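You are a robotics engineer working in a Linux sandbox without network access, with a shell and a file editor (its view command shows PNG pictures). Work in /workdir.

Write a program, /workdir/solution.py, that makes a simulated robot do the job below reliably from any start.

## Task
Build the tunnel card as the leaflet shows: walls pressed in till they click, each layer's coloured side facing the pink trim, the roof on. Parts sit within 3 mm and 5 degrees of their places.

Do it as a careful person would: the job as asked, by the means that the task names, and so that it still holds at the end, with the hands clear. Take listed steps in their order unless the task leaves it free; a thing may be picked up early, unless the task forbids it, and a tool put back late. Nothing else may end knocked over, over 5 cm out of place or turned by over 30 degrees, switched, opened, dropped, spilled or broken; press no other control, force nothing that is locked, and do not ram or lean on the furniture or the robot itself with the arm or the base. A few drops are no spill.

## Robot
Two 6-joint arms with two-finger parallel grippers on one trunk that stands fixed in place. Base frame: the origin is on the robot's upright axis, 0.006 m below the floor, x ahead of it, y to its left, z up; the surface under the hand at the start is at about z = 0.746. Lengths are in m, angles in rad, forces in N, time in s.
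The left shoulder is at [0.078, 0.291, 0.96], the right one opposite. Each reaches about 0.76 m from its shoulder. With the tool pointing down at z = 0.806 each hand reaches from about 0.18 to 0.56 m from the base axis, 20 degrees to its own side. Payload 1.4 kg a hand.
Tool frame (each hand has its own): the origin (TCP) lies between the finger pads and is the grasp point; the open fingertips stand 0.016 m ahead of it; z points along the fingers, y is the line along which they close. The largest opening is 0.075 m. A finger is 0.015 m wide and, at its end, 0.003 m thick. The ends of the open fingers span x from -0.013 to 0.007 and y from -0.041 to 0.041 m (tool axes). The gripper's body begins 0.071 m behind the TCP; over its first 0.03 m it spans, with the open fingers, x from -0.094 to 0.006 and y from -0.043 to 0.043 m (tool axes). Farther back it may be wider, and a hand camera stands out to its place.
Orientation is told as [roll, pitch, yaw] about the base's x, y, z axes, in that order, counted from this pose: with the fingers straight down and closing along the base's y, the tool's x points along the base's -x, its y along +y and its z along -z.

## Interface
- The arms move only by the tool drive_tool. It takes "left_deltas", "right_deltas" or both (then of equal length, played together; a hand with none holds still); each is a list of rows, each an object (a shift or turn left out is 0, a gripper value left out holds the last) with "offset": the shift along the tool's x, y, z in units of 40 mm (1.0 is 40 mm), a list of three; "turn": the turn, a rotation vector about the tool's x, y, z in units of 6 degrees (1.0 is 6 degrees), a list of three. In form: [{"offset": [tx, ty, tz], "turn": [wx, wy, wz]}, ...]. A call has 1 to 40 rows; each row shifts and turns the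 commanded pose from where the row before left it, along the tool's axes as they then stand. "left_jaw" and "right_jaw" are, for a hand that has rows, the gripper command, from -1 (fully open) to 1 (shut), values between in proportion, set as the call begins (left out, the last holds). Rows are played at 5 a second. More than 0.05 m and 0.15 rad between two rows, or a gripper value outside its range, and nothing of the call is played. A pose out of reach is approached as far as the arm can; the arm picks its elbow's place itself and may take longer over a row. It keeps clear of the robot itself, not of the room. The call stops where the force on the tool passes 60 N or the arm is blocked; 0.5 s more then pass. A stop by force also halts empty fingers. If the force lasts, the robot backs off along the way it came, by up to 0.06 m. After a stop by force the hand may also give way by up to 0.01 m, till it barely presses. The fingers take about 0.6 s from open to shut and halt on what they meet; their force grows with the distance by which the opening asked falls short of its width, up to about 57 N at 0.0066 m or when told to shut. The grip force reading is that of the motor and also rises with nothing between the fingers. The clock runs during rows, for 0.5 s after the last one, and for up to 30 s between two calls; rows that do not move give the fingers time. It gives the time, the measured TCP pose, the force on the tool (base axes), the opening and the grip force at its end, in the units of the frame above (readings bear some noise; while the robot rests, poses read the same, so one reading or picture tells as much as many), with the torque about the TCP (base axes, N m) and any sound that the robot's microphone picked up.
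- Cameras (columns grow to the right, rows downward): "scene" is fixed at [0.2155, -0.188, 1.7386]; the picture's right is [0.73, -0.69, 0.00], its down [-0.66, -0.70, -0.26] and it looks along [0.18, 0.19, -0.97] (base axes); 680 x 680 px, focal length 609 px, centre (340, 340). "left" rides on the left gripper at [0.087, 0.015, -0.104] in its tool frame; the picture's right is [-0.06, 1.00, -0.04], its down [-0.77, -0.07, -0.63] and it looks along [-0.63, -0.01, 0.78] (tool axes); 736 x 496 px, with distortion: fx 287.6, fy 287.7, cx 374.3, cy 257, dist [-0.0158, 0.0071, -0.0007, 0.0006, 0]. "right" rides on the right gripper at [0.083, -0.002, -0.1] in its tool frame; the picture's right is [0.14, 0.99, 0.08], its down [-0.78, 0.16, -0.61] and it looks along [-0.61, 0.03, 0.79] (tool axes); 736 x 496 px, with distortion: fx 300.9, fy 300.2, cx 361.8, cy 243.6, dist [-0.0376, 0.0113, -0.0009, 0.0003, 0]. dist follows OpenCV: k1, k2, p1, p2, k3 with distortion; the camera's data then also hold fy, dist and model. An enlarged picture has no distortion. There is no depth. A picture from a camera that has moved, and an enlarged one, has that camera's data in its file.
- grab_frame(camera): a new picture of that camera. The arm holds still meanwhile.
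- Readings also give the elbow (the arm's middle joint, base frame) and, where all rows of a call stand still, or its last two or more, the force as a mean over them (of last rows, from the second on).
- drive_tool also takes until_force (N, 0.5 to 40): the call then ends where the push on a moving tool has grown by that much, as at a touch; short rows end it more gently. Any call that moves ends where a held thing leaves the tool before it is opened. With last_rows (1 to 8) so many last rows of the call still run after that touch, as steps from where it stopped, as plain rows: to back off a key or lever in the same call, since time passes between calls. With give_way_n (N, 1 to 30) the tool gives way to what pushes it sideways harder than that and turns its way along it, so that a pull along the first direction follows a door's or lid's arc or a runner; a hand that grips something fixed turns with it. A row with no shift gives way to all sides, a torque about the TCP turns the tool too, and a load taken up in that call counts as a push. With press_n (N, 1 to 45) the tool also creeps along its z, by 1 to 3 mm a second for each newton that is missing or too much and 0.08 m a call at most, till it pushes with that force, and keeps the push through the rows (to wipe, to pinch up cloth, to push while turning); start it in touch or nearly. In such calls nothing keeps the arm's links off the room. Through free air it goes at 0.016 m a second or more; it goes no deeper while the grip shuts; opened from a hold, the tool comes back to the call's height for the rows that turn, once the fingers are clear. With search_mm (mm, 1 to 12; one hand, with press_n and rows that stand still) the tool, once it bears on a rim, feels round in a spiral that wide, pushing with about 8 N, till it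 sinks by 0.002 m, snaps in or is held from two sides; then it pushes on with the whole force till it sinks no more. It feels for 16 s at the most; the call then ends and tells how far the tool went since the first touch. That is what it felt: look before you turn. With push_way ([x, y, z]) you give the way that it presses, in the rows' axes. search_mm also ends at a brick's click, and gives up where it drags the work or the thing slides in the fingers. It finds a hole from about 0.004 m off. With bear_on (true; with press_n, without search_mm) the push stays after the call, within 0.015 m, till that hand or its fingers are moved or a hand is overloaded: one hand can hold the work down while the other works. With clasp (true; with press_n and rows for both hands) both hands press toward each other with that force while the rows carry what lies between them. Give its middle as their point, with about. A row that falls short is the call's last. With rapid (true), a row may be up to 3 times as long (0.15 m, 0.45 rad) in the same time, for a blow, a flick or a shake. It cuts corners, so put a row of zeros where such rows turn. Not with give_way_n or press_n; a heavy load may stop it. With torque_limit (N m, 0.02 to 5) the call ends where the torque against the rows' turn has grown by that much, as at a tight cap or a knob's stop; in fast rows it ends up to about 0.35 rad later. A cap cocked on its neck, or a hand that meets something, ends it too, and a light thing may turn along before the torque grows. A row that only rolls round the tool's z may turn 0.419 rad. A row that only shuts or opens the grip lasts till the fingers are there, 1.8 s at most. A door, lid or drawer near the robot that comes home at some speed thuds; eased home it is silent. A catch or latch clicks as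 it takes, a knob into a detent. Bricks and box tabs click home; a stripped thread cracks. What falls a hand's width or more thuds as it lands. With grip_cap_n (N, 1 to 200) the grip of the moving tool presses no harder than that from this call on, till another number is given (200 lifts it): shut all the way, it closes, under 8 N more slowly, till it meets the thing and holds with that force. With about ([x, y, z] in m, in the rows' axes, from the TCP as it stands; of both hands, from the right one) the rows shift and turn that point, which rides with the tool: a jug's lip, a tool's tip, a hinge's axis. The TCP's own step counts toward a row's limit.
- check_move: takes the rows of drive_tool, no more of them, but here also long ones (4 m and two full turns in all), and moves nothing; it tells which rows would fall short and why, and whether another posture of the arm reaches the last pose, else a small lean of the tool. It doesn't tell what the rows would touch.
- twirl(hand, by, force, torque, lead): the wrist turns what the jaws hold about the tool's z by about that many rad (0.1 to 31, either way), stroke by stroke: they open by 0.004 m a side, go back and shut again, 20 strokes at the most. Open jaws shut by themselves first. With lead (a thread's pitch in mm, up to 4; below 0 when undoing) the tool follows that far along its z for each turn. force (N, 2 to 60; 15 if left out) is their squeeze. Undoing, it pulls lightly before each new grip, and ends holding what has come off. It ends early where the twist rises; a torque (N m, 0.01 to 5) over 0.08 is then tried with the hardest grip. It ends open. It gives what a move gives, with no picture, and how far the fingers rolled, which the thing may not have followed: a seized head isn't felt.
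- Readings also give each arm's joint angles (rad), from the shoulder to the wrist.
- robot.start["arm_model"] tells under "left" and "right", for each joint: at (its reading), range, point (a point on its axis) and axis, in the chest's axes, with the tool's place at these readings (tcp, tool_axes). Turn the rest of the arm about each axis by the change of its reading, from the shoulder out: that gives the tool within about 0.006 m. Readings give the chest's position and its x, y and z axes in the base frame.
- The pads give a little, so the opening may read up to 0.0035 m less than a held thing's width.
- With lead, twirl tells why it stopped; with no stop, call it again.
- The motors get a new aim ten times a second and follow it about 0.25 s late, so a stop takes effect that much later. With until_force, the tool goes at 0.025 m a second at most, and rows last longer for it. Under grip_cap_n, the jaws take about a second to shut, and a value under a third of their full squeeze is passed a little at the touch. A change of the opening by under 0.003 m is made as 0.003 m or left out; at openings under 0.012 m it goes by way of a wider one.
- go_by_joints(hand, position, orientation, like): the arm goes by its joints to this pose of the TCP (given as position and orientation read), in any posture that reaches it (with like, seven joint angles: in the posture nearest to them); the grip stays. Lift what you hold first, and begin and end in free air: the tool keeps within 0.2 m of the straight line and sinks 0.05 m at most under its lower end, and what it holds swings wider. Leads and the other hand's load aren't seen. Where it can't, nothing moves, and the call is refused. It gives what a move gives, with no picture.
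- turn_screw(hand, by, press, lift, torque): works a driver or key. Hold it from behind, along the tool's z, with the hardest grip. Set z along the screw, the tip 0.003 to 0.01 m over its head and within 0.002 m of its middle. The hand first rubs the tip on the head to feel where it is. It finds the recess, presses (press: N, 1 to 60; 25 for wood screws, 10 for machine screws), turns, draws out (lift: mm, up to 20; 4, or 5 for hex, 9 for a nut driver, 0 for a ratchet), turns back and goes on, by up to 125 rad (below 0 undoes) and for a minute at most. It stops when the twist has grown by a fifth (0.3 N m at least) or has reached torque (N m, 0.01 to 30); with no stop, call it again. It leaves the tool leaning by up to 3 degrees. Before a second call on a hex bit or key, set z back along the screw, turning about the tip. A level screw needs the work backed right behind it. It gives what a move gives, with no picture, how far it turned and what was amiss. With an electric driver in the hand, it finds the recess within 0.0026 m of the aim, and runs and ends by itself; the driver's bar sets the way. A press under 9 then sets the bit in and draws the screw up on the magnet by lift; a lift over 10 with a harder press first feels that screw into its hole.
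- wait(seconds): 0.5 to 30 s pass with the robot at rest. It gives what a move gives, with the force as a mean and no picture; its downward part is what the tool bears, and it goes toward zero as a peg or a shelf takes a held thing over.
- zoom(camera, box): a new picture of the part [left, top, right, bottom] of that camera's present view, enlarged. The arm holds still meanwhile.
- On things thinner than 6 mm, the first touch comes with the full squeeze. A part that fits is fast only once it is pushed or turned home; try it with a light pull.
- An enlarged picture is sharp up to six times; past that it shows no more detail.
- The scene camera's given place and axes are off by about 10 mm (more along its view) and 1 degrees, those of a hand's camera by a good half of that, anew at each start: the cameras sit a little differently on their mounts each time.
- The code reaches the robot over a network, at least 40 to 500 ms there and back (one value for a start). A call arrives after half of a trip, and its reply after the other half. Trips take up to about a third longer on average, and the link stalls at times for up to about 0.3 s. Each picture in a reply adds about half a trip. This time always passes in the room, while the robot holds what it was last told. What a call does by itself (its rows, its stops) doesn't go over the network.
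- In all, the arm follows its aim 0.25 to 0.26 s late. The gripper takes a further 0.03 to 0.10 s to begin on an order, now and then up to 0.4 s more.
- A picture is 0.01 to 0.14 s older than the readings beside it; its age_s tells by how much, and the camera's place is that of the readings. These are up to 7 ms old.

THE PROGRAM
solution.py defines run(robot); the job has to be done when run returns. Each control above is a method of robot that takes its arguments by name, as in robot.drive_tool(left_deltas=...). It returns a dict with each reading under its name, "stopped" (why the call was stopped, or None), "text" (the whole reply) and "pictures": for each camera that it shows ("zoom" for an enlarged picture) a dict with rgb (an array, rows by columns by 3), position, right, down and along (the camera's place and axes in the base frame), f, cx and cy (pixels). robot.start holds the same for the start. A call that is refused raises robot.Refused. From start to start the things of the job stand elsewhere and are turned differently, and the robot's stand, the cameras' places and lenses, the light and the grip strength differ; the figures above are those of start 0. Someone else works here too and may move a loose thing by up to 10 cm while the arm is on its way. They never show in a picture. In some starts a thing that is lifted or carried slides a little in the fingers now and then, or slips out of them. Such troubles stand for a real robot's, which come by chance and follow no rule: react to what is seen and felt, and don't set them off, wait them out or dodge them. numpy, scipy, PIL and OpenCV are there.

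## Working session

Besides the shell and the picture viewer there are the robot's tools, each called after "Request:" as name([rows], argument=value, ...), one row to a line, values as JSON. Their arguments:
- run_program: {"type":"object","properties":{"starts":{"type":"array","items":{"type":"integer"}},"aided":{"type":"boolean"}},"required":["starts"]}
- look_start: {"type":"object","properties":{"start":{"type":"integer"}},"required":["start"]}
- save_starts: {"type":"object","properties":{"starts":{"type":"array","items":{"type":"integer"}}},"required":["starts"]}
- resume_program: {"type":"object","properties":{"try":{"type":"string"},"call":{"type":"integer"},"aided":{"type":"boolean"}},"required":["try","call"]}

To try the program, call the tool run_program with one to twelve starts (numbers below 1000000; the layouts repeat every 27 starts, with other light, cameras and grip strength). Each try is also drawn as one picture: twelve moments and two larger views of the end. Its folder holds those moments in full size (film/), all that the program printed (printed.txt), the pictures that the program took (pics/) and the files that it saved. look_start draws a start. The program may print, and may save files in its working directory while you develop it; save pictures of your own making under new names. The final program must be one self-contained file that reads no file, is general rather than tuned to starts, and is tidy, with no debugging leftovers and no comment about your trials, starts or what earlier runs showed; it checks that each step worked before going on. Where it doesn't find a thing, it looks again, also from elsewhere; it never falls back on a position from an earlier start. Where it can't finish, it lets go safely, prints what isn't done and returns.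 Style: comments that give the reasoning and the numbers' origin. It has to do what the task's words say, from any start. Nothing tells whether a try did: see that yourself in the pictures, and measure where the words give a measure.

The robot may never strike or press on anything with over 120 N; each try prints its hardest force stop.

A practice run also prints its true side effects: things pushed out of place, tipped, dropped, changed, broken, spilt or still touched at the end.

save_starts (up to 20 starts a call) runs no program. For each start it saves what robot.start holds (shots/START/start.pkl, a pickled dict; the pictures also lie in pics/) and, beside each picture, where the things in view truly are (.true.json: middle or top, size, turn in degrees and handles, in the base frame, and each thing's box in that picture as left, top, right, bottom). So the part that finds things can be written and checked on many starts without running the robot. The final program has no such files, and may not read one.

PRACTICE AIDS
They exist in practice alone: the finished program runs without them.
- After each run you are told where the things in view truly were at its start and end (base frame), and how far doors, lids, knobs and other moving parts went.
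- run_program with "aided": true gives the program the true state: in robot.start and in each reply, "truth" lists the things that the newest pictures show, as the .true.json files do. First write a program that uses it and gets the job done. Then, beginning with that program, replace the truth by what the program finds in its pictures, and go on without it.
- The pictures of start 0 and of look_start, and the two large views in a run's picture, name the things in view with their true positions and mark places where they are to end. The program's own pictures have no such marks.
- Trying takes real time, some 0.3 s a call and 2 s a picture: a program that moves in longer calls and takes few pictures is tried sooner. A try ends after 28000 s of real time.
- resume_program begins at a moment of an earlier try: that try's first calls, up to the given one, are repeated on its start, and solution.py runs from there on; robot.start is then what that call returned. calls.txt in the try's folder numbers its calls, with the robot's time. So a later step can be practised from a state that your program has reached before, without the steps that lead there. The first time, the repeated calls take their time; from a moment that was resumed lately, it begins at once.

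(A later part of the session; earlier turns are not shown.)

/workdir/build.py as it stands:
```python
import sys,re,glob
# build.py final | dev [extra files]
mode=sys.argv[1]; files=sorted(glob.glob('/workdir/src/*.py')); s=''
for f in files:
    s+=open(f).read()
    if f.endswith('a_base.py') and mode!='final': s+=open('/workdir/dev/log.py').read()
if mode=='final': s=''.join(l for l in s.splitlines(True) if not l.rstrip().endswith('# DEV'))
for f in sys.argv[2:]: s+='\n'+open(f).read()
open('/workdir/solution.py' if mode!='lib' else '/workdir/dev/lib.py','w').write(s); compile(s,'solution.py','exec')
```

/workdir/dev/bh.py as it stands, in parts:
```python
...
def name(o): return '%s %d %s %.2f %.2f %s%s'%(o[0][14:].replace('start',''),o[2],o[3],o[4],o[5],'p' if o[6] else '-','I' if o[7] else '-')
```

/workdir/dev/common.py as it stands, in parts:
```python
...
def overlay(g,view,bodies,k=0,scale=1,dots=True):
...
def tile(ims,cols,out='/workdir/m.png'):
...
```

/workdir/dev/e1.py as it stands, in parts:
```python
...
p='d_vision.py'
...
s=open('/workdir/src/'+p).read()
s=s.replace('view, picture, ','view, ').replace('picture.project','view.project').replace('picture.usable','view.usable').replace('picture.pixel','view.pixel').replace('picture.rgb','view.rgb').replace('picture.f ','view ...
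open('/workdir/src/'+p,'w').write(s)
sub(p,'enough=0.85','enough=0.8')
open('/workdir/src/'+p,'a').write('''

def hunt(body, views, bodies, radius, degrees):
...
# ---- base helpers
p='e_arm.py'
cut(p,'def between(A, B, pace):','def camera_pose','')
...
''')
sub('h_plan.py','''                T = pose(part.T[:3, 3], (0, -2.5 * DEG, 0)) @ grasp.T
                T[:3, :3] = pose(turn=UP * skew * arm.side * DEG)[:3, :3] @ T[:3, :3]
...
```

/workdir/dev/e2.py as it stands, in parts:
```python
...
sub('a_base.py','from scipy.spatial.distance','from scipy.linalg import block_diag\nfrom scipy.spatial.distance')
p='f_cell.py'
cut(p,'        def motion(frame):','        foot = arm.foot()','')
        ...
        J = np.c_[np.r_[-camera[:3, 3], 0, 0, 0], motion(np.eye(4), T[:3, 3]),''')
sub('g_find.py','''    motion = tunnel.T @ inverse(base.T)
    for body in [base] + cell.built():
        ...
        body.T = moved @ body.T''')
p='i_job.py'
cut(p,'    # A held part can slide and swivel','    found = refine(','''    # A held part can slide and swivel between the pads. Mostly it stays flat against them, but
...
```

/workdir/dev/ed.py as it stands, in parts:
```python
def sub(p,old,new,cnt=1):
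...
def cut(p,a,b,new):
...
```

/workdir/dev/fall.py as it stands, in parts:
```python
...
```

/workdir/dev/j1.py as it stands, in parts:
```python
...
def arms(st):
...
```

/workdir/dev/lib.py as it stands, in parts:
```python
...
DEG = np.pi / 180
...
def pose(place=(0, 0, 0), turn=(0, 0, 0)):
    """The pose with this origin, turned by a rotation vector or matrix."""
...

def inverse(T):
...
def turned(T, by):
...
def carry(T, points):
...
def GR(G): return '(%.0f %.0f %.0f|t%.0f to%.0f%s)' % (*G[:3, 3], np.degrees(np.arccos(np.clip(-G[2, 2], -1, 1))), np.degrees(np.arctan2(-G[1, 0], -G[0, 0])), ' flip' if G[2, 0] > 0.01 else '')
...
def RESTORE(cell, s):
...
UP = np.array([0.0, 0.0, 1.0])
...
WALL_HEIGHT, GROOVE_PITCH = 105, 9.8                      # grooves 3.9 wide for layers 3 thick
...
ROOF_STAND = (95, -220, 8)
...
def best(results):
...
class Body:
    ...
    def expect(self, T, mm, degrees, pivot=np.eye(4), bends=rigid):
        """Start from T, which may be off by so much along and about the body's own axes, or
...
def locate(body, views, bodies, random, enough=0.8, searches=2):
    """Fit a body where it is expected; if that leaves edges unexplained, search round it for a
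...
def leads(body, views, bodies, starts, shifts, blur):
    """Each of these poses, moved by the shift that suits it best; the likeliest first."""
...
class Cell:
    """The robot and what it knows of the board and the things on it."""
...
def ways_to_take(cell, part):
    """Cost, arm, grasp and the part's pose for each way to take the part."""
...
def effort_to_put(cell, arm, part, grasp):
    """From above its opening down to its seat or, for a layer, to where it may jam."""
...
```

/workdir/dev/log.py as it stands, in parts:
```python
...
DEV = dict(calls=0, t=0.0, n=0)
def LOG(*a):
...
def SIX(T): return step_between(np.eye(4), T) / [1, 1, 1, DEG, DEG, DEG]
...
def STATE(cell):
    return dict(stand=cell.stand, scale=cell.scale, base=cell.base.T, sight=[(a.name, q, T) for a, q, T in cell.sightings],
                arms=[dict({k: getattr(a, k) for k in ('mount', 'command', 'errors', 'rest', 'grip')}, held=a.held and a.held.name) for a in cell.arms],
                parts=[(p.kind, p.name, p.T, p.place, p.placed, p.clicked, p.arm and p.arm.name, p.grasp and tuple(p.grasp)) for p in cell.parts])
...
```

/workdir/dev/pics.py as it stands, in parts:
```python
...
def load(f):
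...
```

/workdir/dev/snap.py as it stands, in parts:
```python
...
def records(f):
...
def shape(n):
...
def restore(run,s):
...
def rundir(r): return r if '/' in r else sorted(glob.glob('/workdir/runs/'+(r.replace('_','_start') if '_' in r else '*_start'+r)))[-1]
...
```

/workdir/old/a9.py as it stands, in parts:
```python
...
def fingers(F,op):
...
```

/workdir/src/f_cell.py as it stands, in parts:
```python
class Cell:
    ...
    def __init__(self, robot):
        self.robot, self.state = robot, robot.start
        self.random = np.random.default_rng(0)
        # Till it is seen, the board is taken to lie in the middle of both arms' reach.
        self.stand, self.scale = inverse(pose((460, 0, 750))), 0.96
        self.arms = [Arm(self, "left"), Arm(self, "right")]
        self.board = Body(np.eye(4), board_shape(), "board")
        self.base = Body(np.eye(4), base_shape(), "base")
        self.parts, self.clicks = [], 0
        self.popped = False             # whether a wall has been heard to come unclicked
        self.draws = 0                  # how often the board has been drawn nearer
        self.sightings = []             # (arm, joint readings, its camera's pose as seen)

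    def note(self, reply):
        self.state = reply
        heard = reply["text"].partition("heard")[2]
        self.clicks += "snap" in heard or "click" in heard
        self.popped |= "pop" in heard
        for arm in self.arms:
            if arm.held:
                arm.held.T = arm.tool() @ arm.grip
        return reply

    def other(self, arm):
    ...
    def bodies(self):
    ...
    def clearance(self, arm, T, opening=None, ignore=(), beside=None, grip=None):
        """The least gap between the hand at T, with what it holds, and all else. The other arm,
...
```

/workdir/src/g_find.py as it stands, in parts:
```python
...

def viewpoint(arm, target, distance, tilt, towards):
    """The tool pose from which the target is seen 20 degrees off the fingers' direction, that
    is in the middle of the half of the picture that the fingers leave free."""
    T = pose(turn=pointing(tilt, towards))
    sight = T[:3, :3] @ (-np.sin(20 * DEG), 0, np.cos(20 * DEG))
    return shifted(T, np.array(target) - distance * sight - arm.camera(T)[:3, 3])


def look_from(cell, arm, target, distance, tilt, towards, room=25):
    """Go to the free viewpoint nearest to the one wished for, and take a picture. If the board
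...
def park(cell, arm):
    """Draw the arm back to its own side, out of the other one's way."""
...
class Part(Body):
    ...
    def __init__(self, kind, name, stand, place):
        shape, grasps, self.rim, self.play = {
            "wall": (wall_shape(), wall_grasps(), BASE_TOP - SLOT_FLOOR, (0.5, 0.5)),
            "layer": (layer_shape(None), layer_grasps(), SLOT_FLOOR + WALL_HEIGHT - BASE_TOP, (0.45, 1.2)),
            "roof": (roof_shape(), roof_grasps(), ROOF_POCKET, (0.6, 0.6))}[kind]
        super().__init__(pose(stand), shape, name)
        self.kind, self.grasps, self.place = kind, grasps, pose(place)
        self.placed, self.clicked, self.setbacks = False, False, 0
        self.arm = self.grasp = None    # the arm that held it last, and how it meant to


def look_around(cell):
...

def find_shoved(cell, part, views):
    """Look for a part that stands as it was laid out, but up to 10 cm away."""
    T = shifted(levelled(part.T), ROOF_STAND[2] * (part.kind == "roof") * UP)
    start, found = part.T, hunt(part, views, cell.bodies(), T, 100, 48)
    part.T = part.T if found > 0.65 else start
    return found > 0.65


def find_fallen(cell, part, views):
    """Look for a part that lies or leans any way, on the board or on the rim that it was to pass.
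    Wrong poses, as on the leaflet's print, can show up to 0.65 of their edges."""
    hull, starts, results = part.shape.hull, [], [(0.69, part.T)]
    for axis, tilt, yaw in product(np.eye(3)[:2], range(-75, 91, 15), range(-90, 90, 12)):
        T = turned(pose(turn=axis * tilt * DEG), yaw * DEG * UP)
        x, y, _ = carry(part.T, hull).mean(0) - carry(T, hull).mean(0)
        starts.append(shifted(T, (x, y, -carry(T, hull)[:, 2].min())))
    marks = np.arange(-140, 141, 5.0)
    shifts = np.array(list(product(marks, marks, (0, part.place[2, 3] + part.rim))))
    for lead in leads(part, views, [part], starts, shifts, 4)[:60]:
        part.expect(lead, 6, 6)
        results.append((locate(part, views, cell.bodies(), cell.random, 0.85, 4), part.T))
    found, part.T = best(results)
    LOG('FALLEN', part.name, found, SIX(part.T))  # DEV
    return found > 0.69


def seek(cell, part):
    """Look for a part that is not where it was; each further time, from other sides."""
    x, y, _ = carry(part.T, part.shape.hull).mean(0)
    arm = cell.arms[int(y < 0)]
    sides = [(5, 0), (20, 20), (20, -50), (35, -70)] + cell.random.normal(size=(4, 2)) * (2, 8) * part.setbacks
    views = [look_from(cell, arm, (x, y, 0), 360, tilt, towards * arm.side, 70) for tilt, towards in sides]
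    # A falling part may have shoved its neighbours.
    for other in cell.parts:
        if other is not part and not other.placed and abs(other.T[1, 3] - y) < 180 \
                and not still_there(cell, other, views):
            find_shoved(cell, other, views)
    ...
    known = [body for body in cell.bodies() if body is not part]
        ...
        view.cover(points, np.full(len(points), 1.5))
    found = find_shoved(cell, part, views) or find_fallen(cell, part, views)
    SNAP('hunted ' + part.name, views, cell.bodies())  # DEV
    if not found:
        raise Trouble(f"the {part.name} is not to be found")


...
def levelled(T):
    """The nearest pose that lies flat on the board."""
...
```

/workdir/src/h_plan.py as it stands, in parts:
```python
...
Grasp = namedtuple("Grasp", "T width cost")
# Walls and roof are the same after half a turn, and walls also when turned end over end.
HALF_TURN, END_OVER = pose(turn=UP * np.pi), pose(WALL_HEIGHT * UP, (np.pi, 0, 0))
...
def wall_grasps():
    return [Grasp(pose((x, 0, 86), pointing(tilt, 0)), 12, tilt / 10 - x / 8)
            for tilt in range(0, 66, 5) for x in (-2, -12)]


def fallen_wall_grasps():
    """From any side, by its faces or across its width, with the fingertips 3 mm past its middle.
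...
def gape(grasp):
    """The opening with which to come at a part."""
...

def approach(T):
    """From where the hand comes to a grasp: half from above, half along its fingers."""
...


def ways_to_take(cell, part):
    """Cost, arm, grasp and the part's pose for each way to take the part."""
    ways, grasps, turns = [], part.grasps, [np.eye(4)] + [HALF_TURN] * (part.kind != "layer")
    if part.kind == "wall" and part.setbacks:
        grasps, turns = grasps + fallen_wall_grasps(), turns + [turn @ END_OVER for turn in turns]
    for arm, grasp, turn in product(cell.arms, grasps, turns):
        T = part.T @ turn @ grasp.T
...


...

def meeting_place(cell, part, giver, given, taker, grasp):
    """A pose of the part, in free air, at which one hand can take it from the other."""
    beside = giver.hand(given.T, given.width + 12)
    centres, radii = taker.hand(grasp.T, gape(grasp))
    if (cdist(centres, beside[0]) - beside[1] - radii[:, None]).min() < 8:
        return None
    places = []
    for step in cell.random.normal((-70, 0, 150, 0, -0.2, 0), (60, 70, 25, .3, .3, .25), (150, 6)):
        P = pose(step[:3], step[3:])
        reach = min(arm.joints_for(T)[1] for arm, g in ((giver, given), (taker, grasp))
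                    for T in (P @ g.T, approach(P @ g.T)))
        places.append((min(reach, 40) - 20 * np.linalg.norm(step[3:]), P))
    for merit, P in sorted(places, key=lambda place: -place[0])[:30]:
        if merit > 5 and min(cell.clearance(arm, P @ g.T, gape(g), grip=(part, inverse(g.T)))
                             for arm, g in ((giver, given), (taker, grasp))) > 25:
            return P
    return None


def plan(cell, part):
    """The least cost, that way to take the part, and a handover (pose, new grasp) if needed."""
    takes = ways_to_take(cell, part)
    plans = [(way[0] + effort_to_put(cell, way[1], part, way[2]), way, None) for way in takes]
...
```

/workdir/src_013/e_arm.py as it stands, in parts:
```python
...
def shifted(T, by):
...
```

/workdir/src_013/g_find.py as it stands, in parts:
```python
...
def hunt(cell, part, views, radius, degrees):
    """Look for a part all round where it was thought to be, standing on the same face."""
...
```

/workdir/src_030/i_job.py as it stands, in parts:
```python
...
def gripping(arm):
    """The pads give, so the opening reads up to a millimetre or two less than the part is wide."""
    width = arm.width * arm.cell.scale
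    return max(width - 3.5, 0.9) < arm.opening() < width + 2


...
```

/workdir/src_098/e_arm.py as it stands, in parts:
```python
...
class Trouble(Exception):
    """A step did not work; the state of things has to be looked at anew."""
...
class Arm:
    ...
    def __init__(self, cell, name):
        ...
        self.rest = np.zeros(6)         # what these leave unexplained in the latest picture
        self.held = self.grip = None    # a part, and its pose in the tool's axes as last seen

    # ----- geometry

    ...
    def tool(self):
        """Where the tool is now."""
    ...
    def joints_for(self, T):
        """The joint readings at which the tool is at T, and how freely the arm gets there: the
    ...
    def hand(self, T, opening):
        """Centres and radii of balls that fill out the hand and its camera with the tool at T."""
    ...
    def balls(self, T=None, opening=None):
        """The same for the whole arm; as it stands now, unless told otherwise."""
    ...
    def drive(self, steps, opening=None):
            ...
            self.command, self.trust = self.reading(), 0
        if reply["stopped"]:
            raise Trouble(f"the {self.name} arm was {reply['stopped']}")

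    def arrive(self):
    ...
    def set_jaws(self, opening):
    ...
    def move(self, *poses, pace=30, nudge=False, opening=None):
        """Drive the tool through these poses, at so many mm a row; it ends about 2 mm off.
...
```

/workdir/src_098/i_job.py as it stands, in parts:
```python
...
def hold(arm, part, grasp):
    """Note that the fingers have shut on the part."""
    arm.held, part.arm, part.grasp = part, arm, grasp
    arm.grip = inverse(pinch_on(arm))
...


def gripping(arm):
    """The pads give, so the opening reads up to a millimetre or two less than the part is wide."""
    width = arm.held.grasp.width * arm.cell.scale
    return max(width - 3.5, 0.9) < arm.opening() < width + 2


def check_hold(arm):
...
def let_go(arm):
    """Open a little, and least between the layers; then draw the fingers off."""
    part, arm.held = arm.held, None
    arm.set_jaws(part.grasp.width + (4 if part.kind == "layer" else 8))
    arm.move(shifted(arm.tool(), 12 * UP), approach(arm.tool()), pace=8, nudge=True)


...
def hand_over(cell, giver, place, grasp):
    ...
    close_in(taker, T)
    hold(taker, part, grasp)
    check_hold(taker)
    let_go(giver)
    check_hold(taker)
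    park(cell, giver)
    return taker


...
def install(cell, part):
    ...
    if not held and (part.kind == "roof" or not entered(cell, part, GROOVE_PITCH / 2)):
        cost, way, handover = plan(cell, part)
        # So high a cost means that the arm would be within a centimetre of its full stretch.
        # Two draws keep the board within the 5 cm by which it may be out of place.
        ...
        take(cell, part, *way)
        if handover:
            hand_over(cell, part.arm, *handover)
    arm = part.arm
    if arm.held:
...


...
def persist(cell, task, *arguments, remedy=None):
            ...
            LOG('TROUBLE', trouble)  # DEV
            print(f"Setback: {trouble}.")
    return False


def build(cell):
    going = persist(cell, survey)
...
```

```bash
cd /workdir && cd dev && cat > e.py <<'E'
from ed import *
sub('e_arm.py','''        self.held = self.grip = None    # a part, and its pose in the tool's axes as last seen
''','''        self.held = self.grip = None    # a part, and its pose in the tool's axes as last seen
        self.width = 0                  # how wide that part is between the fingers
''')
sub('e_arm.py','''        if reply["stopped"]:
            raise''','''        if reply["stopped"]:
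            self.cell.jolts += "left the tool" not in reply["stopped"]
            raise''')
sub('f_cell.py','''        self.sightings = []  ''','''        self.jolts = 0                  # how often an arm has been stopped by force or blocked
        self.sightings = []  ''')
sub('i_job.py','arm.held, part.arm, part.grasp = part, arm, grasp','arm.held, arm.width, part.arm, part.grasp = part, grasp.width, arm, grasp')
sub('i_job.py','width = arm.held.grasp.width * arm.cell.scale','width = arm.width * arm.cell.scale')
sub('i_job.py','arm.set_jaws(part.grasp.width + (4','arm.set_jaws(arm.width + (4')
sub('i_job.py','''    arm.move(shifted(arm.tool(), 12 * UP), approach(arm.tool()), pace=8, nudge=True)''','''    T = arm.tool()
    arm.move(shifted(T, 12 * upward(T)), approach(T), pace=8, nudge=True)''')
cut('h_plan.py','def approach(','def ways_to_take','''def upward(T):
    """What there is of the way up along the pads of a tool at T."""
    return UP - T[:3, 1] * T[2, 1]


def approach(T):
    """From where the hand comes to a grasp: half from above, half along its fingers."""
    return shifted(T, 30 * (upward(T) - T[:3, 2]))


''')
sub('h_plan.py','''    ways, grasps, turns = [], part.grasps, [np.eye(4)] + [HALF_TURN] * (part.kind != "layer")
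    if part.kind == "wall" and part.setbacks:
        grasps, turns = grasps + fallen_wall_grasps(), turns + [turn @ END_OVER for turn in turns]
''','''    grasps = part.grasps + (fallen_wall_grasps() if part.kind == "wall" and part.setbacks else [])
    # Walls and roof are the same after half a turn.
    ways, turns = [], [np.eye(4)] + [pose(turn=UP * np.pi)] * (part.kind != "layer")
''')
cut('h_plan.py','# Walls and roof are the same after half a turn, and','LIFT =','')
sub('h_plan.py','for tilt in range(0, 66, 5) for x','for tilt in range(0, 51, 5) for x')
cut('h_plan.py','def meeting_place','def plan','''def meeting_place(cell, part, giver, given, taker, grasp):
    """A pose of the part, in free air, at which one hand can take it from the other."""
    def apart(a, b):
        return (cdist(a[0], b[0]) - a[1][:, None] - b[1]).min() > 8

    if not apart(giver.hand(given.T, given.width + 12), taker.hand(grasp.T, gape(grasp))):
        return None
    places, hands = [], ((giver, given), (taker, grasp))
    for step in cell.random.normal((-70, 0, 150, 0, -0.2, 0), (60, 70, 25, .3, .3, .25), (150, 6)):
        P = pose(step[:3], step[3:])
        reach = min(arm.joints_for(T)[1] for arm, g in hands for T in (P @ g.T, approach(P @ g.T)))
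        places.append((min(reach, 40) - 20 * np.linalg.norm(step[3:]), P))
    for merit, P in sorted(places, key=lambda place: -place[0])[:30]:
        if merit > 5 and min(cell.clearance(arm, P @ g.T, gape(g), grip=(part, inverse(g.T)))
                             for arm, g in hands) > 25:
            ends = [[arm.balls(T, gape(g)) for T in (P @ g.T, approach(P @ g.T))] for arm, g in hands]
            if all(apart(a, b) for a, b in product(*ends)):
                return P
    return None


''')
cut('g_find.py','def find_shoved','def seek','''def find_shoved(cell, part, views):
    """Look for a part that stands as it was laid out, but up to 10 cm away."""
    T = shifted(levelled(part.T), ROOF_STAND[2] * (part.kind == "roof") * UP)
    start, found = part.T, hunt(part, views, cell.bodies(), T, 100, 48)
    found, part.T = best([(DOUBTFUL, start), (found, part.T)])
    return found


def find_fallen(cell, part, views, spot):
    """Shares of edges found and poses for a part that has come down on a spot, and may lie or
    lean any way: on the board, or on the rim that it was to pass."""
    hull, starts, results = part.shape.hull, [], []
    for axis, tilt, yaw in product(np.eye(3)[:2], range(-75, 91, 15), range(-90, 90, 12)):
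        T = turned(pose(turn=axis * tilt * DEG), yaw * DEG * UP)
        points = carry(T, hull)
        starts.append(shifted(T, spot - (*points.mean(0)[:2], points[:, 2].min())))
    marks = np.arange(-140, 141, 5.0)
    shifts = np.array(list(product(marks, marks, (0, part.place[2, 3] + part.rim))))
    for lead in leads(part, views, [part], starts, shifts, 4)[:60]:
        part.expect(lead, 6, 6)
        found, poses = locate(part, views, cell.bodies(), cell.random, 0.85, 4), [part.T]
        # A wall's ends look alike, but only its foot clicks. That is the end it toppled about.
        if part.kind == "wall":
            poses.append(part.T @ pose(WALL_HEIGHT * UP, (np.pi, 0, 0)))
        results.append((found, min(poses, key=lambda T: np.linalg.norm(T[:3, 3] - spot))))
    LOG('FALLEN', part.name, best(results)[0], SIX(best(results)[1]))  # DEV
    return results


''')
sub('g_find.py','''    x, y, _ = carry(part.T, part.shape.hull).mean(0)
    arm = cell.arms[int(y < 0)]
    sides = [(5, 0), (20, 20), (20, -50), (35, -70)] + cell.random.normal(size=(4, 2)) * (2, 8) * part.setbacks
    views = [look_from(cell, arm, (x, y, 0), 360, tilt, towards * arm.side, 70) for tilt, towards in sides]
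''','''    spot = part.T[:3, 3] * [1, 1, 0]
    arm = cell.arms[int(spot[1] < 0)]
    sides = cell.random.normal([(5, 0), (20, 20), (20, -50), (35, -70)], 5 * part.setbacks)
    views = [look_from(cell, arm, spot, 360, tilt, way * arm.side, 70) for tilt, way in sides]
''')
sub('g_find.py','abs(other.T[1, 3] - y) < 180','abs(other.T[1, 3] - spot[1]) < 180')
sub('g_find.py','''    found = find_shoved(cell, part, views) or find_fallen(cell, part, views)
''','''    results = [(find_shoved(cell, part, views), part.T)]
    if results[0][0] < 0.85:
        results += find_fallen(cell, part, views, spot)
    found, part.T = best(results)
''')
sub('g_find.py','''    if not found:
        raise Trouble(f"the {part.name} is not to be found")''','''    if found <= DOUBTFUL:
        raise Trouble(f"the {part.name} is not to be found")''')
sub('g_find.py','''def viewpoint(''','''DOUBTFUL = 0.65     # up to this share of a part's edges can be found at a wrong place


def viewpoint(''')
sub('g_find.py','''        self.arm = self.grasp = None    # the arm that held it last, and how it meant to
''','''        self.arm = self.grasp = None    # the arm that held it last, and how it meant to
        self.handover = None            # where and how the other hand is yet to take it over
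''')
sub('i_job.py','''        cost, way, handover = plan(cell, part)
        # So''','''        cost, way, part.handover = plan(cell, part)
        # So''')
sub('i_job.py','cost, way, handover = plan','cost, way, part.handover = plan')
sub('i_job.py','''        if handover:
            hand_over(cell, part.arm, *handover)
''','''    if part.handover and part.arm.held:
        hand_over(cell, part.arm, *part.handover)
''')
sub('i_job.py','''    hold(taker, part, grasp)
    check_hold(taker)
    let_go(giver)
    check_hold(taker)
    park(cell, giver)
    return taker
''','''    given = part.grasp
    hold(taker, part, grasp)
    if not gripping(taker):
        hold(giver, part, given)
        raise Trouble(f"the {taker.name} hand has missed the {part.name}")
    part.handover = None
    let_go(giver)
    check_hold(taker)
    park(cell, giver)
''')
sub('i_job.py','''            print(f"Setback: {trouble}.")
''','''            print(f"Setback: {trouble}.")
        # Something unseen is in the way by then, and more tries would only ram it.
        if cell.jolts > 2:
            break
''')
E
python3 e.py && sed -i "s/for k in ('mount', 'command', 'errors', 'rest', 'grip')/for k in ('mount', 'command', 'errors', 'rest', 'grip', 'width')/" log.py && cd .. && python3 build.py lib && cd dev && export OMP_NUM_THREADS=1; (timeout 550 python3 fall.py 0 > /tmp/a.txt 2>&1 &) ; sleep 3; timeout 540 python3 fall.py 1; while pgrep -f "fall.py 0" | grep -qv $$ && [ $SECONDS -lt 200 ] && [ $(grep -cE "ok|FAIL" /tmp/a.txt) -lt 4 ]; do sleep 3; done; cat /tmp/a.txt; cd ..; python3 build.py dev dev/xdrop.py
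```

```text
7
   FAIL 2s Trouble("the right wall can't be taken where it is") <module> install
9
   plan left wall 63.66983359424441 left (0 7 102|t30 to90 flip)
   ok 2s
11
   plan left wall 43.680391934407254 left (0 14 65|t90 to90 flip) HAND (-2 0 86|t50 to-0) [ 50.6  -41.8  166.23  18.08 -23.67  -9.47]
   ok 3s
17
   plan right wall 40.63904566139156 right (-0 -14 40|t90 to90) HAND (-2 0 86|t20 to-0) [  7.38  53.71 174.56  -4.97 -11.17   6.62]
   ok 5s
5
   plan right wall 62.036753968888306 right (-0 -4 104|t15 to90)
   ok 2s
8
   plan right wall 3.3538623796044638 right (-2 0 86|t10 to-0)
```

```bash
sleep 30; cat /tmp/a.txt; pgrep -af fall.py
```

```text
5
   plan right wall 62.036753968888306 right (-0 -4 104|t15 to90)
   ok 2s
8
   plan right wall 3.3538623796044638 right (-2 0 86|t10 to-0)
   ok 2s
10
   FAIL 1s Trouble("the left wall can't be taken where it is") <module> install
12
   plan left wall 42.98186869146084 left (-12 0 33|t120 to-180) HAND (-2 0 86|t20 to-0) [-114.08  -34.58  159.9    31.36   23.86   -5.95]
   ok 16s
```

Request:
run_program(starts=[5,7,8,9,10,14,15,16,17,18], aided=true)

```text
start 5: the program ran to its end; ended at 238 s after 122 calls; force stops 0; side effects: none; picture: runs/102_start5/film.png
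truly, at the start (base frame, m): orange sky layer middle [0.366, -0.279, 0.793], turned -87.0 degrees; purple hill layer middle [0.51, 0.106, 0.785], turned -87.0 degrees; teal tree layer middle [0.337, 0.096, 0.788], turned -87.0 degrees; pink tulip layer middle [0.448, -0.274, 0.792], turned -87.0 degrees; cream window layer middle [0.422, 0.101, 0.794], turned -87.0 degrees; tunnel card roof middle [0.533, -0.324, 0.762], turned 100.0 degrees; white grooved wall middle [0.434, 0.225, 0.8], turned 93.0 degrees; white grooved wall middle [0.41, -0.4, 0.8], turned 93.0 degrees; tunnel card base middle [0.434, -0.087, 0.754], turned -87.0 degrees; blue project board middle [0.432, -0.087, 0.753], turned -87.0 degrees; beech feed block middle [0.324, 0.685, 0.767], turned -52.0 degrees; black hand wheel middle [0.463, 0.679, 0.784], turned -86.0 degrees; tunnel card leaflet middle [0.705, -0.071, 0.873], turned -90.0 degrees; black bearing clamp middle [0.323, 0.769, 0.749], turned -83.0 degrees; silver bearing block middle [0.32, 0.819, 0.76], turned -86.0 degrees
truly, at the end (base frame, m): orange sky layer middle [0.366, -0.279, 0.793], turned -87.0 degrees; purple hill layer middle [0.51, 0.106, 0.785], turned -87.0 degrees; teal tree layer middle [0.337, 0.096, 0.788], turned -87.0 degrees; pink tulip layer middle [0.448, -0.274, 0.792], turned -87.0 degrees; cream window layer middle [0.422, 0.101, 0.794], turned -87.0 degrees; tunnel card roof middle [0.533, -0.324, 0.762], turned 100.0 degrees; white grooved wall middle [0.439, -0.024, 0.804], turned 93.0 degrees; white grooved wall middle [0.446, -0.148, 0.804], turned 94.0 degrees; tunnel card base middle [0.434, -0.087, 0.754], turned -87.0 degrees; blue project board middle [0.432, -0.087, 0.753], turned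 -87.0 degrees; tunnel card leaflet middle [0.705, -0.071, 0.873], turned -90.0 degrees
Setback: dropped on purpose.
ValueError('walls done')

start 7: the program ran to its end; ended at 314 s after 151 calls; force stops 0; side effects: none; picture: runs/102_start7/film.png
truly, at the start (base frame, m): orange sky layer middle [0.37, -0.33, 0.791], turned -93.0 degrees; purple hill layer middle [0.549, 0.024, 0.784], turned -93.0 degrees; teal tree layer middle [0.383, 0.031, 0.786], turned -93.0 degrees; pink tulip layer middle [0.452, -0.334, 0.79], turned -93.0 degrees; cream window layer middle [0.463, 0.027, 0.792], turned -93.0 degrees; tunnel card roof middle [0.536, -0.366, 0.762], turned -93.0 degrees; white grooved wall middle [0.502, 0.145, 0.798], turned 88.0 degrees; white grooved wall middle [0.392, -0.427, 0.798], turned 88.0 degrees; tunnel card base middle [0.457, -0.153, 0.754], turned -93.0 degrees; blue project board middle [0.456, -0.153, 0.753], turned -93.0 degrees; beech feed block middle [0.437, 0.585, 0.768], turned -133.0 degrees; black hand wheel middle [0.565, 0.603, 0.785], turned -92.0 degrees; black bearing clamp middle [0.435, 0.71, 0.749], turned -89.0 degrees; silver bearing block middle [0.437, 0.76, 0.761], turned -92.0 degrees; tunnel card leaflet middle [0.733, -0.152, 0.873], turned -95.0 degrees
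truly, at the end (base frame, m): orange sky layer middle [0.37, -0.33, 0.791], turned -93.0 degrees; purple hill layer middle [0.549, 0.024, 0.784], turned -93.0 degrees; teal tree layer middle [0.383, 0.031, 0.786], turned -93.0 degrees; pink tulip layer middle [0.452, -0.334, 0.79], turned -93.0 degrees; cream window layer middle [0.462, 0.027, 0.792], turned -93.0 degrees; tunnel card roof middle [0.536, -0.366, 0.762], turned -93.0 degrees; white grooved wall middle [0.471, -0.091, 0.802], turned -90.0 degrees; white grooved wall middle [0.472, -0.211, 0.802], turned 90.0 degrees; tunnel card base middle [0.464, -0.151, 0.754], turned -90.0 degrees; blue project board middle [0.456, -0.153, 0.753], turned -93.0 degrees; tunnel card leaflet middle [0.733, -0.152, 0.873], turned -95.0 degrees
Setback: dropped on purpose.
ValueError('walls done')

start 8: the program ran to its end; ended at 254 s after 86 calls; force stops 0; side effects: none; picture: runs/102_start8/film.png
truly, at the start (base frame, m): orange sky layer middle [0.405, -0.31, 0.797], turned -92.0 degrees; purple hill layer middle [0.592, 0.062, 0.79], turned -92.0 degrees; teal tree layer middle [0.417, 0.07, 0.792], turned -92.0 degrees; pink tulip layer middle [0.49, -0.314, 0.796], turned -92.0 degrees; cream window layer middle [0.502, 0.066, 0.798], turned -93.0 degrees; tunnel card roof middle [0.589, -0.345, 0.766], turned -129.0 degrees; white grooved wall middle [0.527, 0.19, 0.805], turned 88.0 degrees; white grooved wall middle [0.44, -0.437, 0.805], turned 88.0 degrees; tunnel card base middle [0.496, -0.124, 0.758], turned -92.0 degrees; blue project board middle [0.494, -0.124, 0.757], turned -92.0 degrees
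truly, at the end (base frame, m): orange sky layer middle [0.405, -0.31, 0.797], turned -92.0 degrees; purple hill layer middle [0.593, 0.062, 0.79], turned -92.0 degrees; teal tree layer middle [0.417, 0.07, 0.792], turned -92.0 degrees; pink tulip layer middle [0.49, -0.314, 0.796], turned -92.0 degrees; cream window layer middle [0.502, 0.066, 0.798], turned -92.0 degrees; tunnel card roof middle [0.589, -0.345, 0.766], turned -129.0 degrees; white grooved wall middle [0.593, 0.166, 0.758], turned 163.0 degrees; white grooved wall middle [0.44, -0.437, 0.805], turned 88.0 degrees; tunnel card base middle [0.496, -0.124, 0.758], turned -92.0 degrees; blue project board middle [0.494, -0.124, 0.757], turned -92.0 degrees; beech feed block middle [0.493, 0.598, 0.771], turned -116.0 degrees
Setback: dropped on purpose.
Setback: the left wall can't be taken where it is.
Setback: the left wall can't be taken where it is.
Setback: the left wall can't be taken where it is.
Setback: the left wall can't be taken where it is.
Not built in: left wall, right wall, orange layer, purple layer, teal layer, pink layer, cream layer, roof

start 9: the program ran to its end; ended at 287 s after 83 calls; force stops 0; side effects: tunnel wall0 was dropped, not set down; picture: runs/102_start9/film.png
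truly, at the start (base frame, m): orange sky layer middle [0.439, -0.174, 0.798], turned -85.0 degrees; purple hill layer middle [0.571, 0.207, 0.791], turned -85.0 degrees; teal tree layer middle [0.402, 0.192, 0.793], turned -85.0 degrees; pink tulip layer middle [0.522, -0.166, 0.797], turned -85.0 degrees; cream window layer middle [0.482, 0.199, 0.799], turned -85.0 degrees; tunnel card roof middle [0.607, -0.199, 0.768], turned -119.0 degrees; white grooved wall middle [0.477, 0.295, 0.805], turned 93.0 degrees; white grooved wall middle [0.49, -0.29, 0.805], turned 95.0 degrees; tunnel card base middle [0.503, 0.017, 0.76], turned -85.0 degrees; blue project board middle [0.501, 0.016, 0.759], turned -85.0 degrees
truly, at the end (base frame, m): orange sky layer middle [0.439, -0.174, 0.798], turned -85.0 degrees; purple hill layer middle [0.571, 0.207, 0.791], turned -85.0 degrees; teal tree layer middle [0.402, 0.192, 0.793], turned -85.0 degrees; pink tulip layer middle [0.522, -0.166, 0.797], turned -85.0 degrees; cream window layer middle [0.484, 0.199, 0.799], turned -85.0 degrees; tunnel card roof middle [0.607, -0.199, 0.768], turned -119.0 degrees; white grooved wall middle [0.498, 0.272, 0.779], turned 53.0 degrees; white grooved wall middle [0.49, -0.29, 0.805], turned 95.0 degrees; tunnel card base middle [0.503, 0.017, 0.76], turned -85.0 degrees; blue project board middle [0.501, 0.016, 0.759], turned -85.0 degrees
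Setback: dropped on purpose.
Setback: the left wall can't be taken where it is.
Setback: the left wall can't be taken where it is.
Setback: the left wall can't be taken where it is.
Setback: the left wall can't be taken where it is.
Not built in: left wall, right wall, orange layer, purple layer, teal layer, pink layer, cream layer, roof

start 10: the program ran to its end; ended at 208 s after 111 calls; force stops 0; side effects: tunnel wall0 was dropped, not set down; picture: runs/102_start10/film.png
truly, at the start (base frame, m): orange sky layer middle [0.403, -0.275, 0.792], turned -90.0 degrees; purple hill layer middle [0.56, 0.076, 0.785], turned -90.0 degrees; teal tree layer middle [0.399, 0.076, 0.788], turned -90.0 degrees; pink tulip layer middle [0.482, -0.275, 0.791], turned -90.0 degrees; cream window layer middle [0.476, 0.076, 0.793], turned -90.0 degrees; tunnel card roof middle [0.565, -0.303, 0.764], turned 90.0 degrees; white grooved wall middle [0.496, 0.166, 0.799], turned 98.0 degrees; white grooved wall middle [0.441, -0.39, 0.799], turned 90.0 degrees; beech feed block middle [0.453, 0.705, 0.77], turned -48.0 degrees; black hand wheel middle [0.552, 0.663, 0.787], turned -92.0 degrees; black bearing clamp middle [0.417, 0.761, 0.752], turned -87.0 degrees; silver bearing block middle [0.417, 0.811, 0.763], turned -90.0 degrees
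truly, at the end (base frame, m): orange sky layer middle [0.404, -0.275, 0.792], turned -90.0 degrees; purple hill layer middle [0.56, 0.076, 0.785], turned -90.0 degrees; teal tree layer middle [0.399, 0.076, 0.788], turned -90.0 degrees; pink tulip layer middle [0.482, -0.275, 0.791], turned -90.0 degrees; cream window layer middle [0.476, 0.076, 0.793], turned -90.0 degrees; tunnel card roof middle [0.565, -0.303, 0.764], turned 90.0 degrees; white grooved wall middle [0.487, -0.041, 0.803], turned 90.0 degrees; white grooved wall middle [0.488, -0.158, 0.803], turned 90.0 degrees; tunnel card base middle [0.481, -0.1, 0.756], turned -90.0 degrees; blue project board middle [0.477, -0.1, 0.755], turned -90.0 degrees; tunnel card leaflet middle [0.761, -0.114, 0.876], turned -86.0 degrees
Setback: dropped on purpose.
ValueError('walls done')

start 14: the program ran to its end; ended at 334 s after 128 calls; force stops 0; side effects: none; picture: runs/102_start14/film.png
truly, at the start (base frame, m): orange sky layer middle [0.449, -0.264, 0.786], turned -90.0 degrees; purple hill layer middle [0.607, 0.101, 0.779], turned -90.0 degrees; teal tree layer middle [0.44, 0.1, 0.781], turned -90.0 degrees; pink tulip layer middle [0.529, -0.263, 0.785], turned -90.0 degrees; cream window layer middle [0.522, 0.1, 0.787], turned -90.0 degrees; tunnel card roof middle [0.604, -0.302, 0.757], turned -65.0 degrees; white grooved wall middle [0.539, 0.22, 0.793], turned 90.0 degrees; white grooved wall middle [0.496, -0.355, 0.793], turned 93.0 degrees; tunnel card base middle [0.524, -0.081, 0.749], turned -90.0 degrees; blue project board middle [0.522, -0.081, 0.748], turned -90.0 degrees; beech feed block middle [0.443, 0.731, 0.763], turned -93.0 degrees;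 black bearing clamp middle [0.455, 0.779, 0.744], turned -86.0 degrees
truly, at the end (base frame, m): orange sky layer middle [0.448, -0.264, 0.786], turned -90.0 degrees; purple hill layer middle [0.607, 0.101, 0.779], turned -90.0 degrees; teal tree layer middle [0.44, 0.1, 0.781], turned -90.0 degrees; pink tulip layer middle [0.53, -0.263, 0.785], turned -90.0 degrees; cream window layer middle [0.522, 0.1, 0.787], turned -90.0 degrees; tunnel card roof middle [0.604, -0.302, 0.757], turned -65.0 degrees; white grooved wall middle [0.531, -0.019, 0.797], turned 90.0 degrees; white grooved wall middle [0.486, -0.323, 0.763], turned 148.0 degrees; tunnel card base middle [0.523, -0.08, 0.749], turned -90.0 degrees; blue project board middle [0.522, -0.081, 0.748], turned -90.0 degrees
Setback: dropped on purpose.
Setback: the right wall can't be taken where it is.
Setback: the right wall can't be taken where it is.
Setback: the right wall can't be taken where it is.
Setback: the right wall can't be taken where it is.
Not built in: right wall, orange layer, purple layer, teal layer, pink layer, cream layer, roof

start 15: the program ran to its end; ended at 274 s after 127 calls; force stops 0; side effects: none; picture: runs/102_start15/film.png
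truly, at the start (base frame, m): orange sky layer middle [0.388, -0.24, 0.782], turned -85.0 degrees; purple hill layer middle [0.514, 0.127, 0.775], turned -85.0 degrees; teal tree layer middle [0.352, 0.112, 0.777], turned -85.0 degrees; pink tulip layer middle [0.468, -0.232, 0.781], turned -85.0 degrees; cream window layer middle [0.429, 0.119, 0.782], turned -85.0 degrees; tunnel card roof middle [0.554, -0.252, 0.753], turned -85.0 degrees; white grooved wall middle [0.438, 0.236, 0.789], turned 95.0 degrees; white grooved wall middle [0.438, -0.352, 0.789], turned 95.0 degrees; beech feed block middle [0.315, 0.664, 0.759], turned -24.0 degrees; black hand wheel middle [0.45, 0.708, 0.776], turned -84.0 degrees; black bearing clamp middle [0.306, 0.795, 0.741], turned -81.0 degrees; silver bearing block middle [0.301, 0.844, 0.752], turned -84.0 degrees; parts rest middle [0.441, 0.802, 0.744], turned -85.0 degrees
truly, at the end (base frame, m): orange sky layer middle [0.388, -0.24, 0.782], turned -85.0 degrees; purple hill layer middle [0.514, 0.127, 0.775], turned -85.0 degrees; teal tree layer middle [0.352, 0.112, 0.777], turned -85.0 degrees; pink tulip layer middle [0.468, -0.232, 0.781], turned -85.0 degrees; cream window layer middle [0.429, 0.119, 0.782], turned -85.0 degrees; tunnel card roof middle [0.554, -0.252, 0.753], turned -85.0 degrees; white grooved wall middle [0.451, 0.002, 0.793], turned 95.0 degrees; white grooved wall middle [0.462, -0.114, 0.793], turned 95.0 degrees; tunnel card base middle [0.449, -0.057, 0.746], turned -85.0 degrees; blue project board middle [0.447, -0.057, 0.745], turned -85.0 degrees; tunnel card leaflet middle [0.729, 0.017, 0.865], turned -85.0 degrees
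Setback: dropped on purpose.
ValueError('walls done')

start 16: the program ran to its end; ended at 321 s after 136 calls; force stops 0; side effects: none; picture: runs/102_start16/film.png
truly, at the start (base frame, m): orange sky layer middle [0.435, -0.304, 0.802], turned -95.0 degrees; purple hill layer middle [0.631, 0.058, 0.794], turned -95.0 degrees; teal tree layer middle [0.459, 0.072, 0.797], turned -95.0 degrees; pink tulip layer middle [0.517, -0.31, 0.8], turned -95.0 degrees; cream window layer middle [0.541, 0.065, 0.802], turned -95.0 degrees; tunnel card roof middle [0.602, -0.372, 0.771], turned 105.0 degrees; white grooved wall middle [0.572, 0.186, 0.809], turned 85.0 degrees; white grooved wall middle [0.463, -0.43, 0.809], turned 85.0 degrees; beech feed block middle [0.492, 0.633, 0.776], turned -114.0 degrees
truly, at the end (base frame, m): orange sky layer middle [0.435, -0.305, 0.802], turned -95.0 degrees; purple hill layer middle [0.631, 0.058, 0.794], turned -95.0 degrees; teal tree layer middle [0.459, 0.072, 0.797], turned -95.0 degrees; pink tulip layer middle [0.518, -0.311, 0.8], turned -95.0 degrees; cream window layer middle [0.541, 0.065, 0.802], turned -95.0 degrees; tunnel card roof middle [0.602, -0.372, 0.771], turned 105.0 degrees; white grooved wall middle [0.542, -0.061, 0.813], turned 85.0 degrees; white grooved wall middle [0.502, -0.406, 0.772], turned 36.0 degrees; tunnel card base middle [0.529, -0.123, 0.763], turned -94.0 degrees; blue project board middle [0.527, -0.123, 0.762], turned -95.0 degrees
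Setback: dropped on purpose.
Setback: the right wall can't be taken where it is.
Setback: the right wall can't be taken where it is.
Setback: the right wall can't be taken where it is.
Setback: the right wall can't be taken where it is.
Not built in: right wall, orange layer, purple layer, teal layer, pink layer, cream layer, roof

start 17: the program ran to its end; ended at 244 s after 125 calls; force stops 0; side effects: none; picture: runs/102_start17/film.png
truly, at the start (base frame, m): orange sky layer middle [0.329, -0.18, 0.785], turned -93.0 degrees; purple hill layer middle [0.507, 0.168, 0.778], turned -93.0 degrees; teal tree layer middle [0.344, 0.176, 0.781], turned -93.0 degrees; pink tulip layer middle [0.409, -0.184, 0.784], turned -93.0 degrees; cream window layer middle [0.422, 0.172, 0.786], turned -93.0 degrees; tunnel card roof middle [0.493, -0.241, 0.756], turned 72.0 degrees; white grooved wall middle [0.448, 0.288, 0.792], turned 87.0 degrees; white grooved wall middle [0.361, -0.299, 0.792], turned 87.0 degrees; tunnel card base middle [0.416, -0.006, 0.749], turned -93.0 degrees; blue project board middle [0.414, -0.006, 0.748], turned -93.0 degrees; tunnel card leaflet middle [0.676, 0.045, 0.868], turned -94.0 degrees
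truly, at the end (base frame, m): orange sky layer middle [0.328, -0.18, 0.785], turned -93.0 degrees; purple hill layer middle [0.507, 0.168, 0.778], turned -93.0 degrees; teal tree layer middle [0.344, 0.176, 0.781], turned -93.0 degrees; pink tulip layer middle [0.411, -0.184, 0.784], turned -93.0 degrees; cream window layer middle [0.422, 0.172, 0.786], turned -93.0 degrees; tunnel card roof middle [0.493, -0.241, 0.756], turned 72.0 degrees; white grooved wall middle [0.426, 0.052, 0.796], turned 87.0 degrees; white grooved wall middle [0.42, -0.066, 0.796], turned 87.0 degrees; tunnel card base middle [0.416, -0.006, 0.749], turned -93.0 degrees; blue project board middle [0.414, -0.006, 0.748], turned -93.0 degrees; tunnel card leaflet middle [0.676, 0.045, 0.868], turned -94.0 degrees
Setback: dropped on purpose.
ValueError('walls done')

start 18: the program ran to its end; ended at 294 s after 111 calls; force stops 0; side effects: none; picture: runs/102_start18/film.png
truly, at the start (base frame, m): orange sky layer middle [0.459, -0.114, 0.798], turned -85.0 degrees; purple hill layer middle [0.588, 0.261, 0.791], turned -85.0 degrees; teal tree layer middle [0.423, 0.246, 0.794], turned -85.0 degrees; pink tulip layer middle [0.541, -0.106, 0.797], turned -85.0 degrees; cream window layer middle [0.502, 0.253, 0.799], turned -85.0 degrees; tunnel card roof middle [0.625, -0.15, 0.769], turned 97.0 degrees; white grooved wall middle [0.511, 0.373, 0.806], turned 95.0 degrees; white grooved wall middle [0.524, -0.204, 0.806], turned 82.0 degrees; tunnel card base middle [0.521, 0.073, 0.761], turned -85.0 degrees; blue project board middle [0.519, 0.073, 0.76], turned -85.0 degrees
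truly, at the end (base frame, m): orange sky layer middle [0.459, -0.114, 0.798], turned -85.0 degrees; purple hill layer middle [0.588, 0.261, 0.791], turned -85.0 degrees; teal tree layer middle [0.423, 0.246, 0.794], turned -85.0 degrees; pink tulip layer middle [0.541, -0.106, 0.797], turned -85.0 degrees; cream window layer middle [0.502, 0.253, 0.799], turned -85.0 degrees; tunnel card roof middle [0.625, -0.15, 0.769], turned 97.0 degrees; white grooved wall middle [0.523, 0.135, 0.809], turned 95.0 degrees; white grooved wall middle [0.536, -0.248, 0.774], turned 4.0 degrees; tunnel card base middle [0.521, 0.074, 0.761], turned -85.0 degrees; blue project board middle [0.519, 0.073, 0.76], turned -85.0 degrees
Setback: dropped on purpose.
Setback: the right wall is not to be found.
Setback: the right wall is not to be found.
Setback: the right wall is not to be found.
Setback: the right arm finds no view of the board.
Not built in: right wall, orange layer, purple layer, teal layer, pink layer, cream layer, roof
```

```bash
cd /workdir && cp -r src src_102 && for s in 5 7 8 9 10 14 15 16 17 18; do sed -n '/DROPPED/,$p' runs/102_start$s/log.txt | grep -E "DROPPED|FALLEN|plan" | head -3 | cut -c1-170; done; cd dev; cat > why.py <<'E'
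from snap import *
import truth
from lib import *
lib.LOG=lambda *a:None
def cell_at(r,call=None):
    run=rundir(r); C={c[0]:c for c in records(run+'/calls.pkl')}; S=dict(records(run+'/states.pkl'))
    call=call or max(S); pics={c:load(run+'/pics/000_%s.png'%c) for c in ('left','right')}
    last=max(k for k in C if k<=call and C[k][1]=='drive_tool')
    class R: start=dict(C[last][3],pictures=pics,arm_model=truth.start(0)['arm_model'])
    cell=lib.Cell(R()); lib.RESTORE(cell,S[call]); return cell
if __name__=='__main__':
  ims=[]
  for r in sys.argv[1:]:
    cell=cell_at(r); part=[p for p in cell.parts if not p.placed][0]; part.setbacks=1
    w=sorted(ways_to_take(cell,part),key=lambda w:w[0])
    print(r,part.name,SIX(part.T),len(w),[(round(c),a.name[0],GR(g.T)) for c,a,g,P in w[:6]])
    print('   puts',[(a.name,min(effort_to_put(cell,a,part,g) for g in part.grasps)) for a in cell.arms])
    run=rundir(r); S=[x for x in records(run+'/snaps.pkl') if x['tag'].startswith('hunted')][0]
    views,b=restore(run,S); im=overlay(g,views[0],[x for x in b if x.name==part.name],-1,0.62); ims.append(im)
  tile(ims,3)
E
python3 why.py 102_8 102_9 102_14 102_16 102_18
```

```text
70 135s DROPPED right wall 7 26 [ -35.32 -299.58  118.71   -0.09   -0.3     0.02]
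83 152s FALLEN right wall 0.767 [ -37.9  -300.09   17.92   -0.54    0.41    0.58]
83 152s plan right wall 2.616 right (-2 0 86|t0 to-0)
35 81s DROPPED left wall 23 26 [ 7.65 64.81 86.32 -0.04  0.34 -0.11]
60 125s FALLEN left wall 0.862 [ 8.11 62.   17.58 89.32  5.04  9.73]
60 125s plan left wall 47.135 right (-0 -14 90|t90 to-90 flip) HAND (-2 0 86|t40 to-0) [-44.1   42.16 168.88 -30.76 -31.97   5.17]
38 72s DROPPED left wall 10 26 [ 16.96 249.27 122.36   0.3   -0.06  -0.18]
51 90s FALLEN left wall 0.887 [ 43.29 265.27   5.68 -82.31  43.43 -44.5 ]
62 133s FALLEN left wall 0.914 [ 43.03 265.32   5.94 -82.35  43.22 -44.53]
35 88s DROPPED left wall 8 24 [  5.12 253.82 120.88  -0.36  -0.21  -2.16]
48 109s FALLEN left wall 0.874 [-16.98 299.55  25.32  33.55  85.3  -32.99]
59 156s FALLEN left wall 0.814 [-16.67 299.55  25.05  33.54  85.25 -33.21]
37 86s DROPPED left wall 20 24 [  8.04  62.54 103.17   0.31   0.51  -0.25]
79 142s plan right wall 2.682 right (-2 0 86|t0 to-0)
80 152s DROPPED right wall 10 24 [ -17.81 -216.04  120.1    -0.25   -0.22    2.08]
93 170s FALLEN right wall 0.879 [ -27.78 -202.09   15.66   79.97  -24.94    4.79]
104 214s FALLEN right wall 0.854 [ -27.76 -201.71   14.96   79.94  -24.91    5.01]
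76 161s DROPPED right wall 1 26 [ -36.76 -313.48   38.     -0.32   -0.29   -0.01]
89 181s FALLEN right wall 0.765 [ -36.19 -314.38    1.27    0.34   -0.9     0.2 ]
89 181s plan right wall 3.139 right (-2 0 86|t10 to-0)
88 141s DROPPED right wall 11 26 [ -63.53 -231.33  120.77   -0.04   -0.12   -0.11]
101 158s FALLEN right wall 0.935 [ -36.28 -248.16   14.34   76.99   46.43   15.29]
112 201s FALLEN right wall 0.864 [ -36.96 -248.48   15.06   76.84   47.24   14.91]
71 131s DROPPED right wall 12 26 [ -19.48 -214.26  119.54    0.35   -0.35    0.14]
84 149s FALLEN right wall 0.908 [ -24.82 -221.56   10.66    6.52  -23.09   -4.7 ]
84 149s plan right wall 3.002 right (-2 0 86|t5 to-0)
71 146s DROPPED right wall 4 24 [ -19.55 -291.82   87.17    0.01    0.05  -13.14]
84 166s FALLEN right wall 0.499 [ -15.4  -283.19   15.13   90.02   15.98  -16.51]
95 210s FALLEN right wall 0.503 [ -12.78 -283.8    11.55   86.3    12.72  -19.53]
102_8 left wall [ 42.92 265.37   6.2  -82.54  43.27 -44.71] 0 []
   puts [('left', np.float64(5.453584294701055)), ('right', np.float64(3.4572212781633205))]
102_9 left wall [-16.83 299.76  25.09  33.57  85.12 -33.25] 2 [(6, 'l', '(-10 0 5|t135 to-180)'), (6, 'l', '(10 0 5|t135 to-0)')]
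   puts [('left', np.float64(2.860806948065732)), ('right', np.float64(5.689600230156904))]
102_14 right wall [ -27.2  -201.43   14.91   79.81  -25.34    5.16] 10 [(2, 'r', '(-0 -14 94|t75 to90)'), (2, 'r', '(0 14 94|t75 to-90)'), (2, 'r', '(-0 -14 90|t90 to90)'), (2, 'r', '(0 14 90|t90 to-90)'), (2, 'r', '(-0 -12 97|t60 to90)'), (2, 'r', '(0 12 97|t60 to-90)')]
   puts [('left', inf), ('right', np.float64(2.76858999091253))]
102_16 right wall [ -37.21 -248.41   15.73   76.98   47.19   14.87] 0 []
   puts [('left', inf), ('right', np.float64(3.0593942845088664))]
102_18 right wall [ -19.55 -291.82   87.17    0.01    0.05  -13.14] 127 [(1, 'r', '(-2 0 86|t50 to-0)'), (1, 'r', '(10 0 75|t45 to-180)'), (1, 'r', '(-10 0 75|t45 to-0)'), (1, 'r', '(-12 0 86|t50 to-0)'), (1, 'r', '(-12 0 86|t45 to-0)'), (1, 'r', '(-2 0 86|t45 to-0)')]
   puts [('left', np.float64(4.515970048007437)), ('right', np.float64(4.745724051591385))]
```

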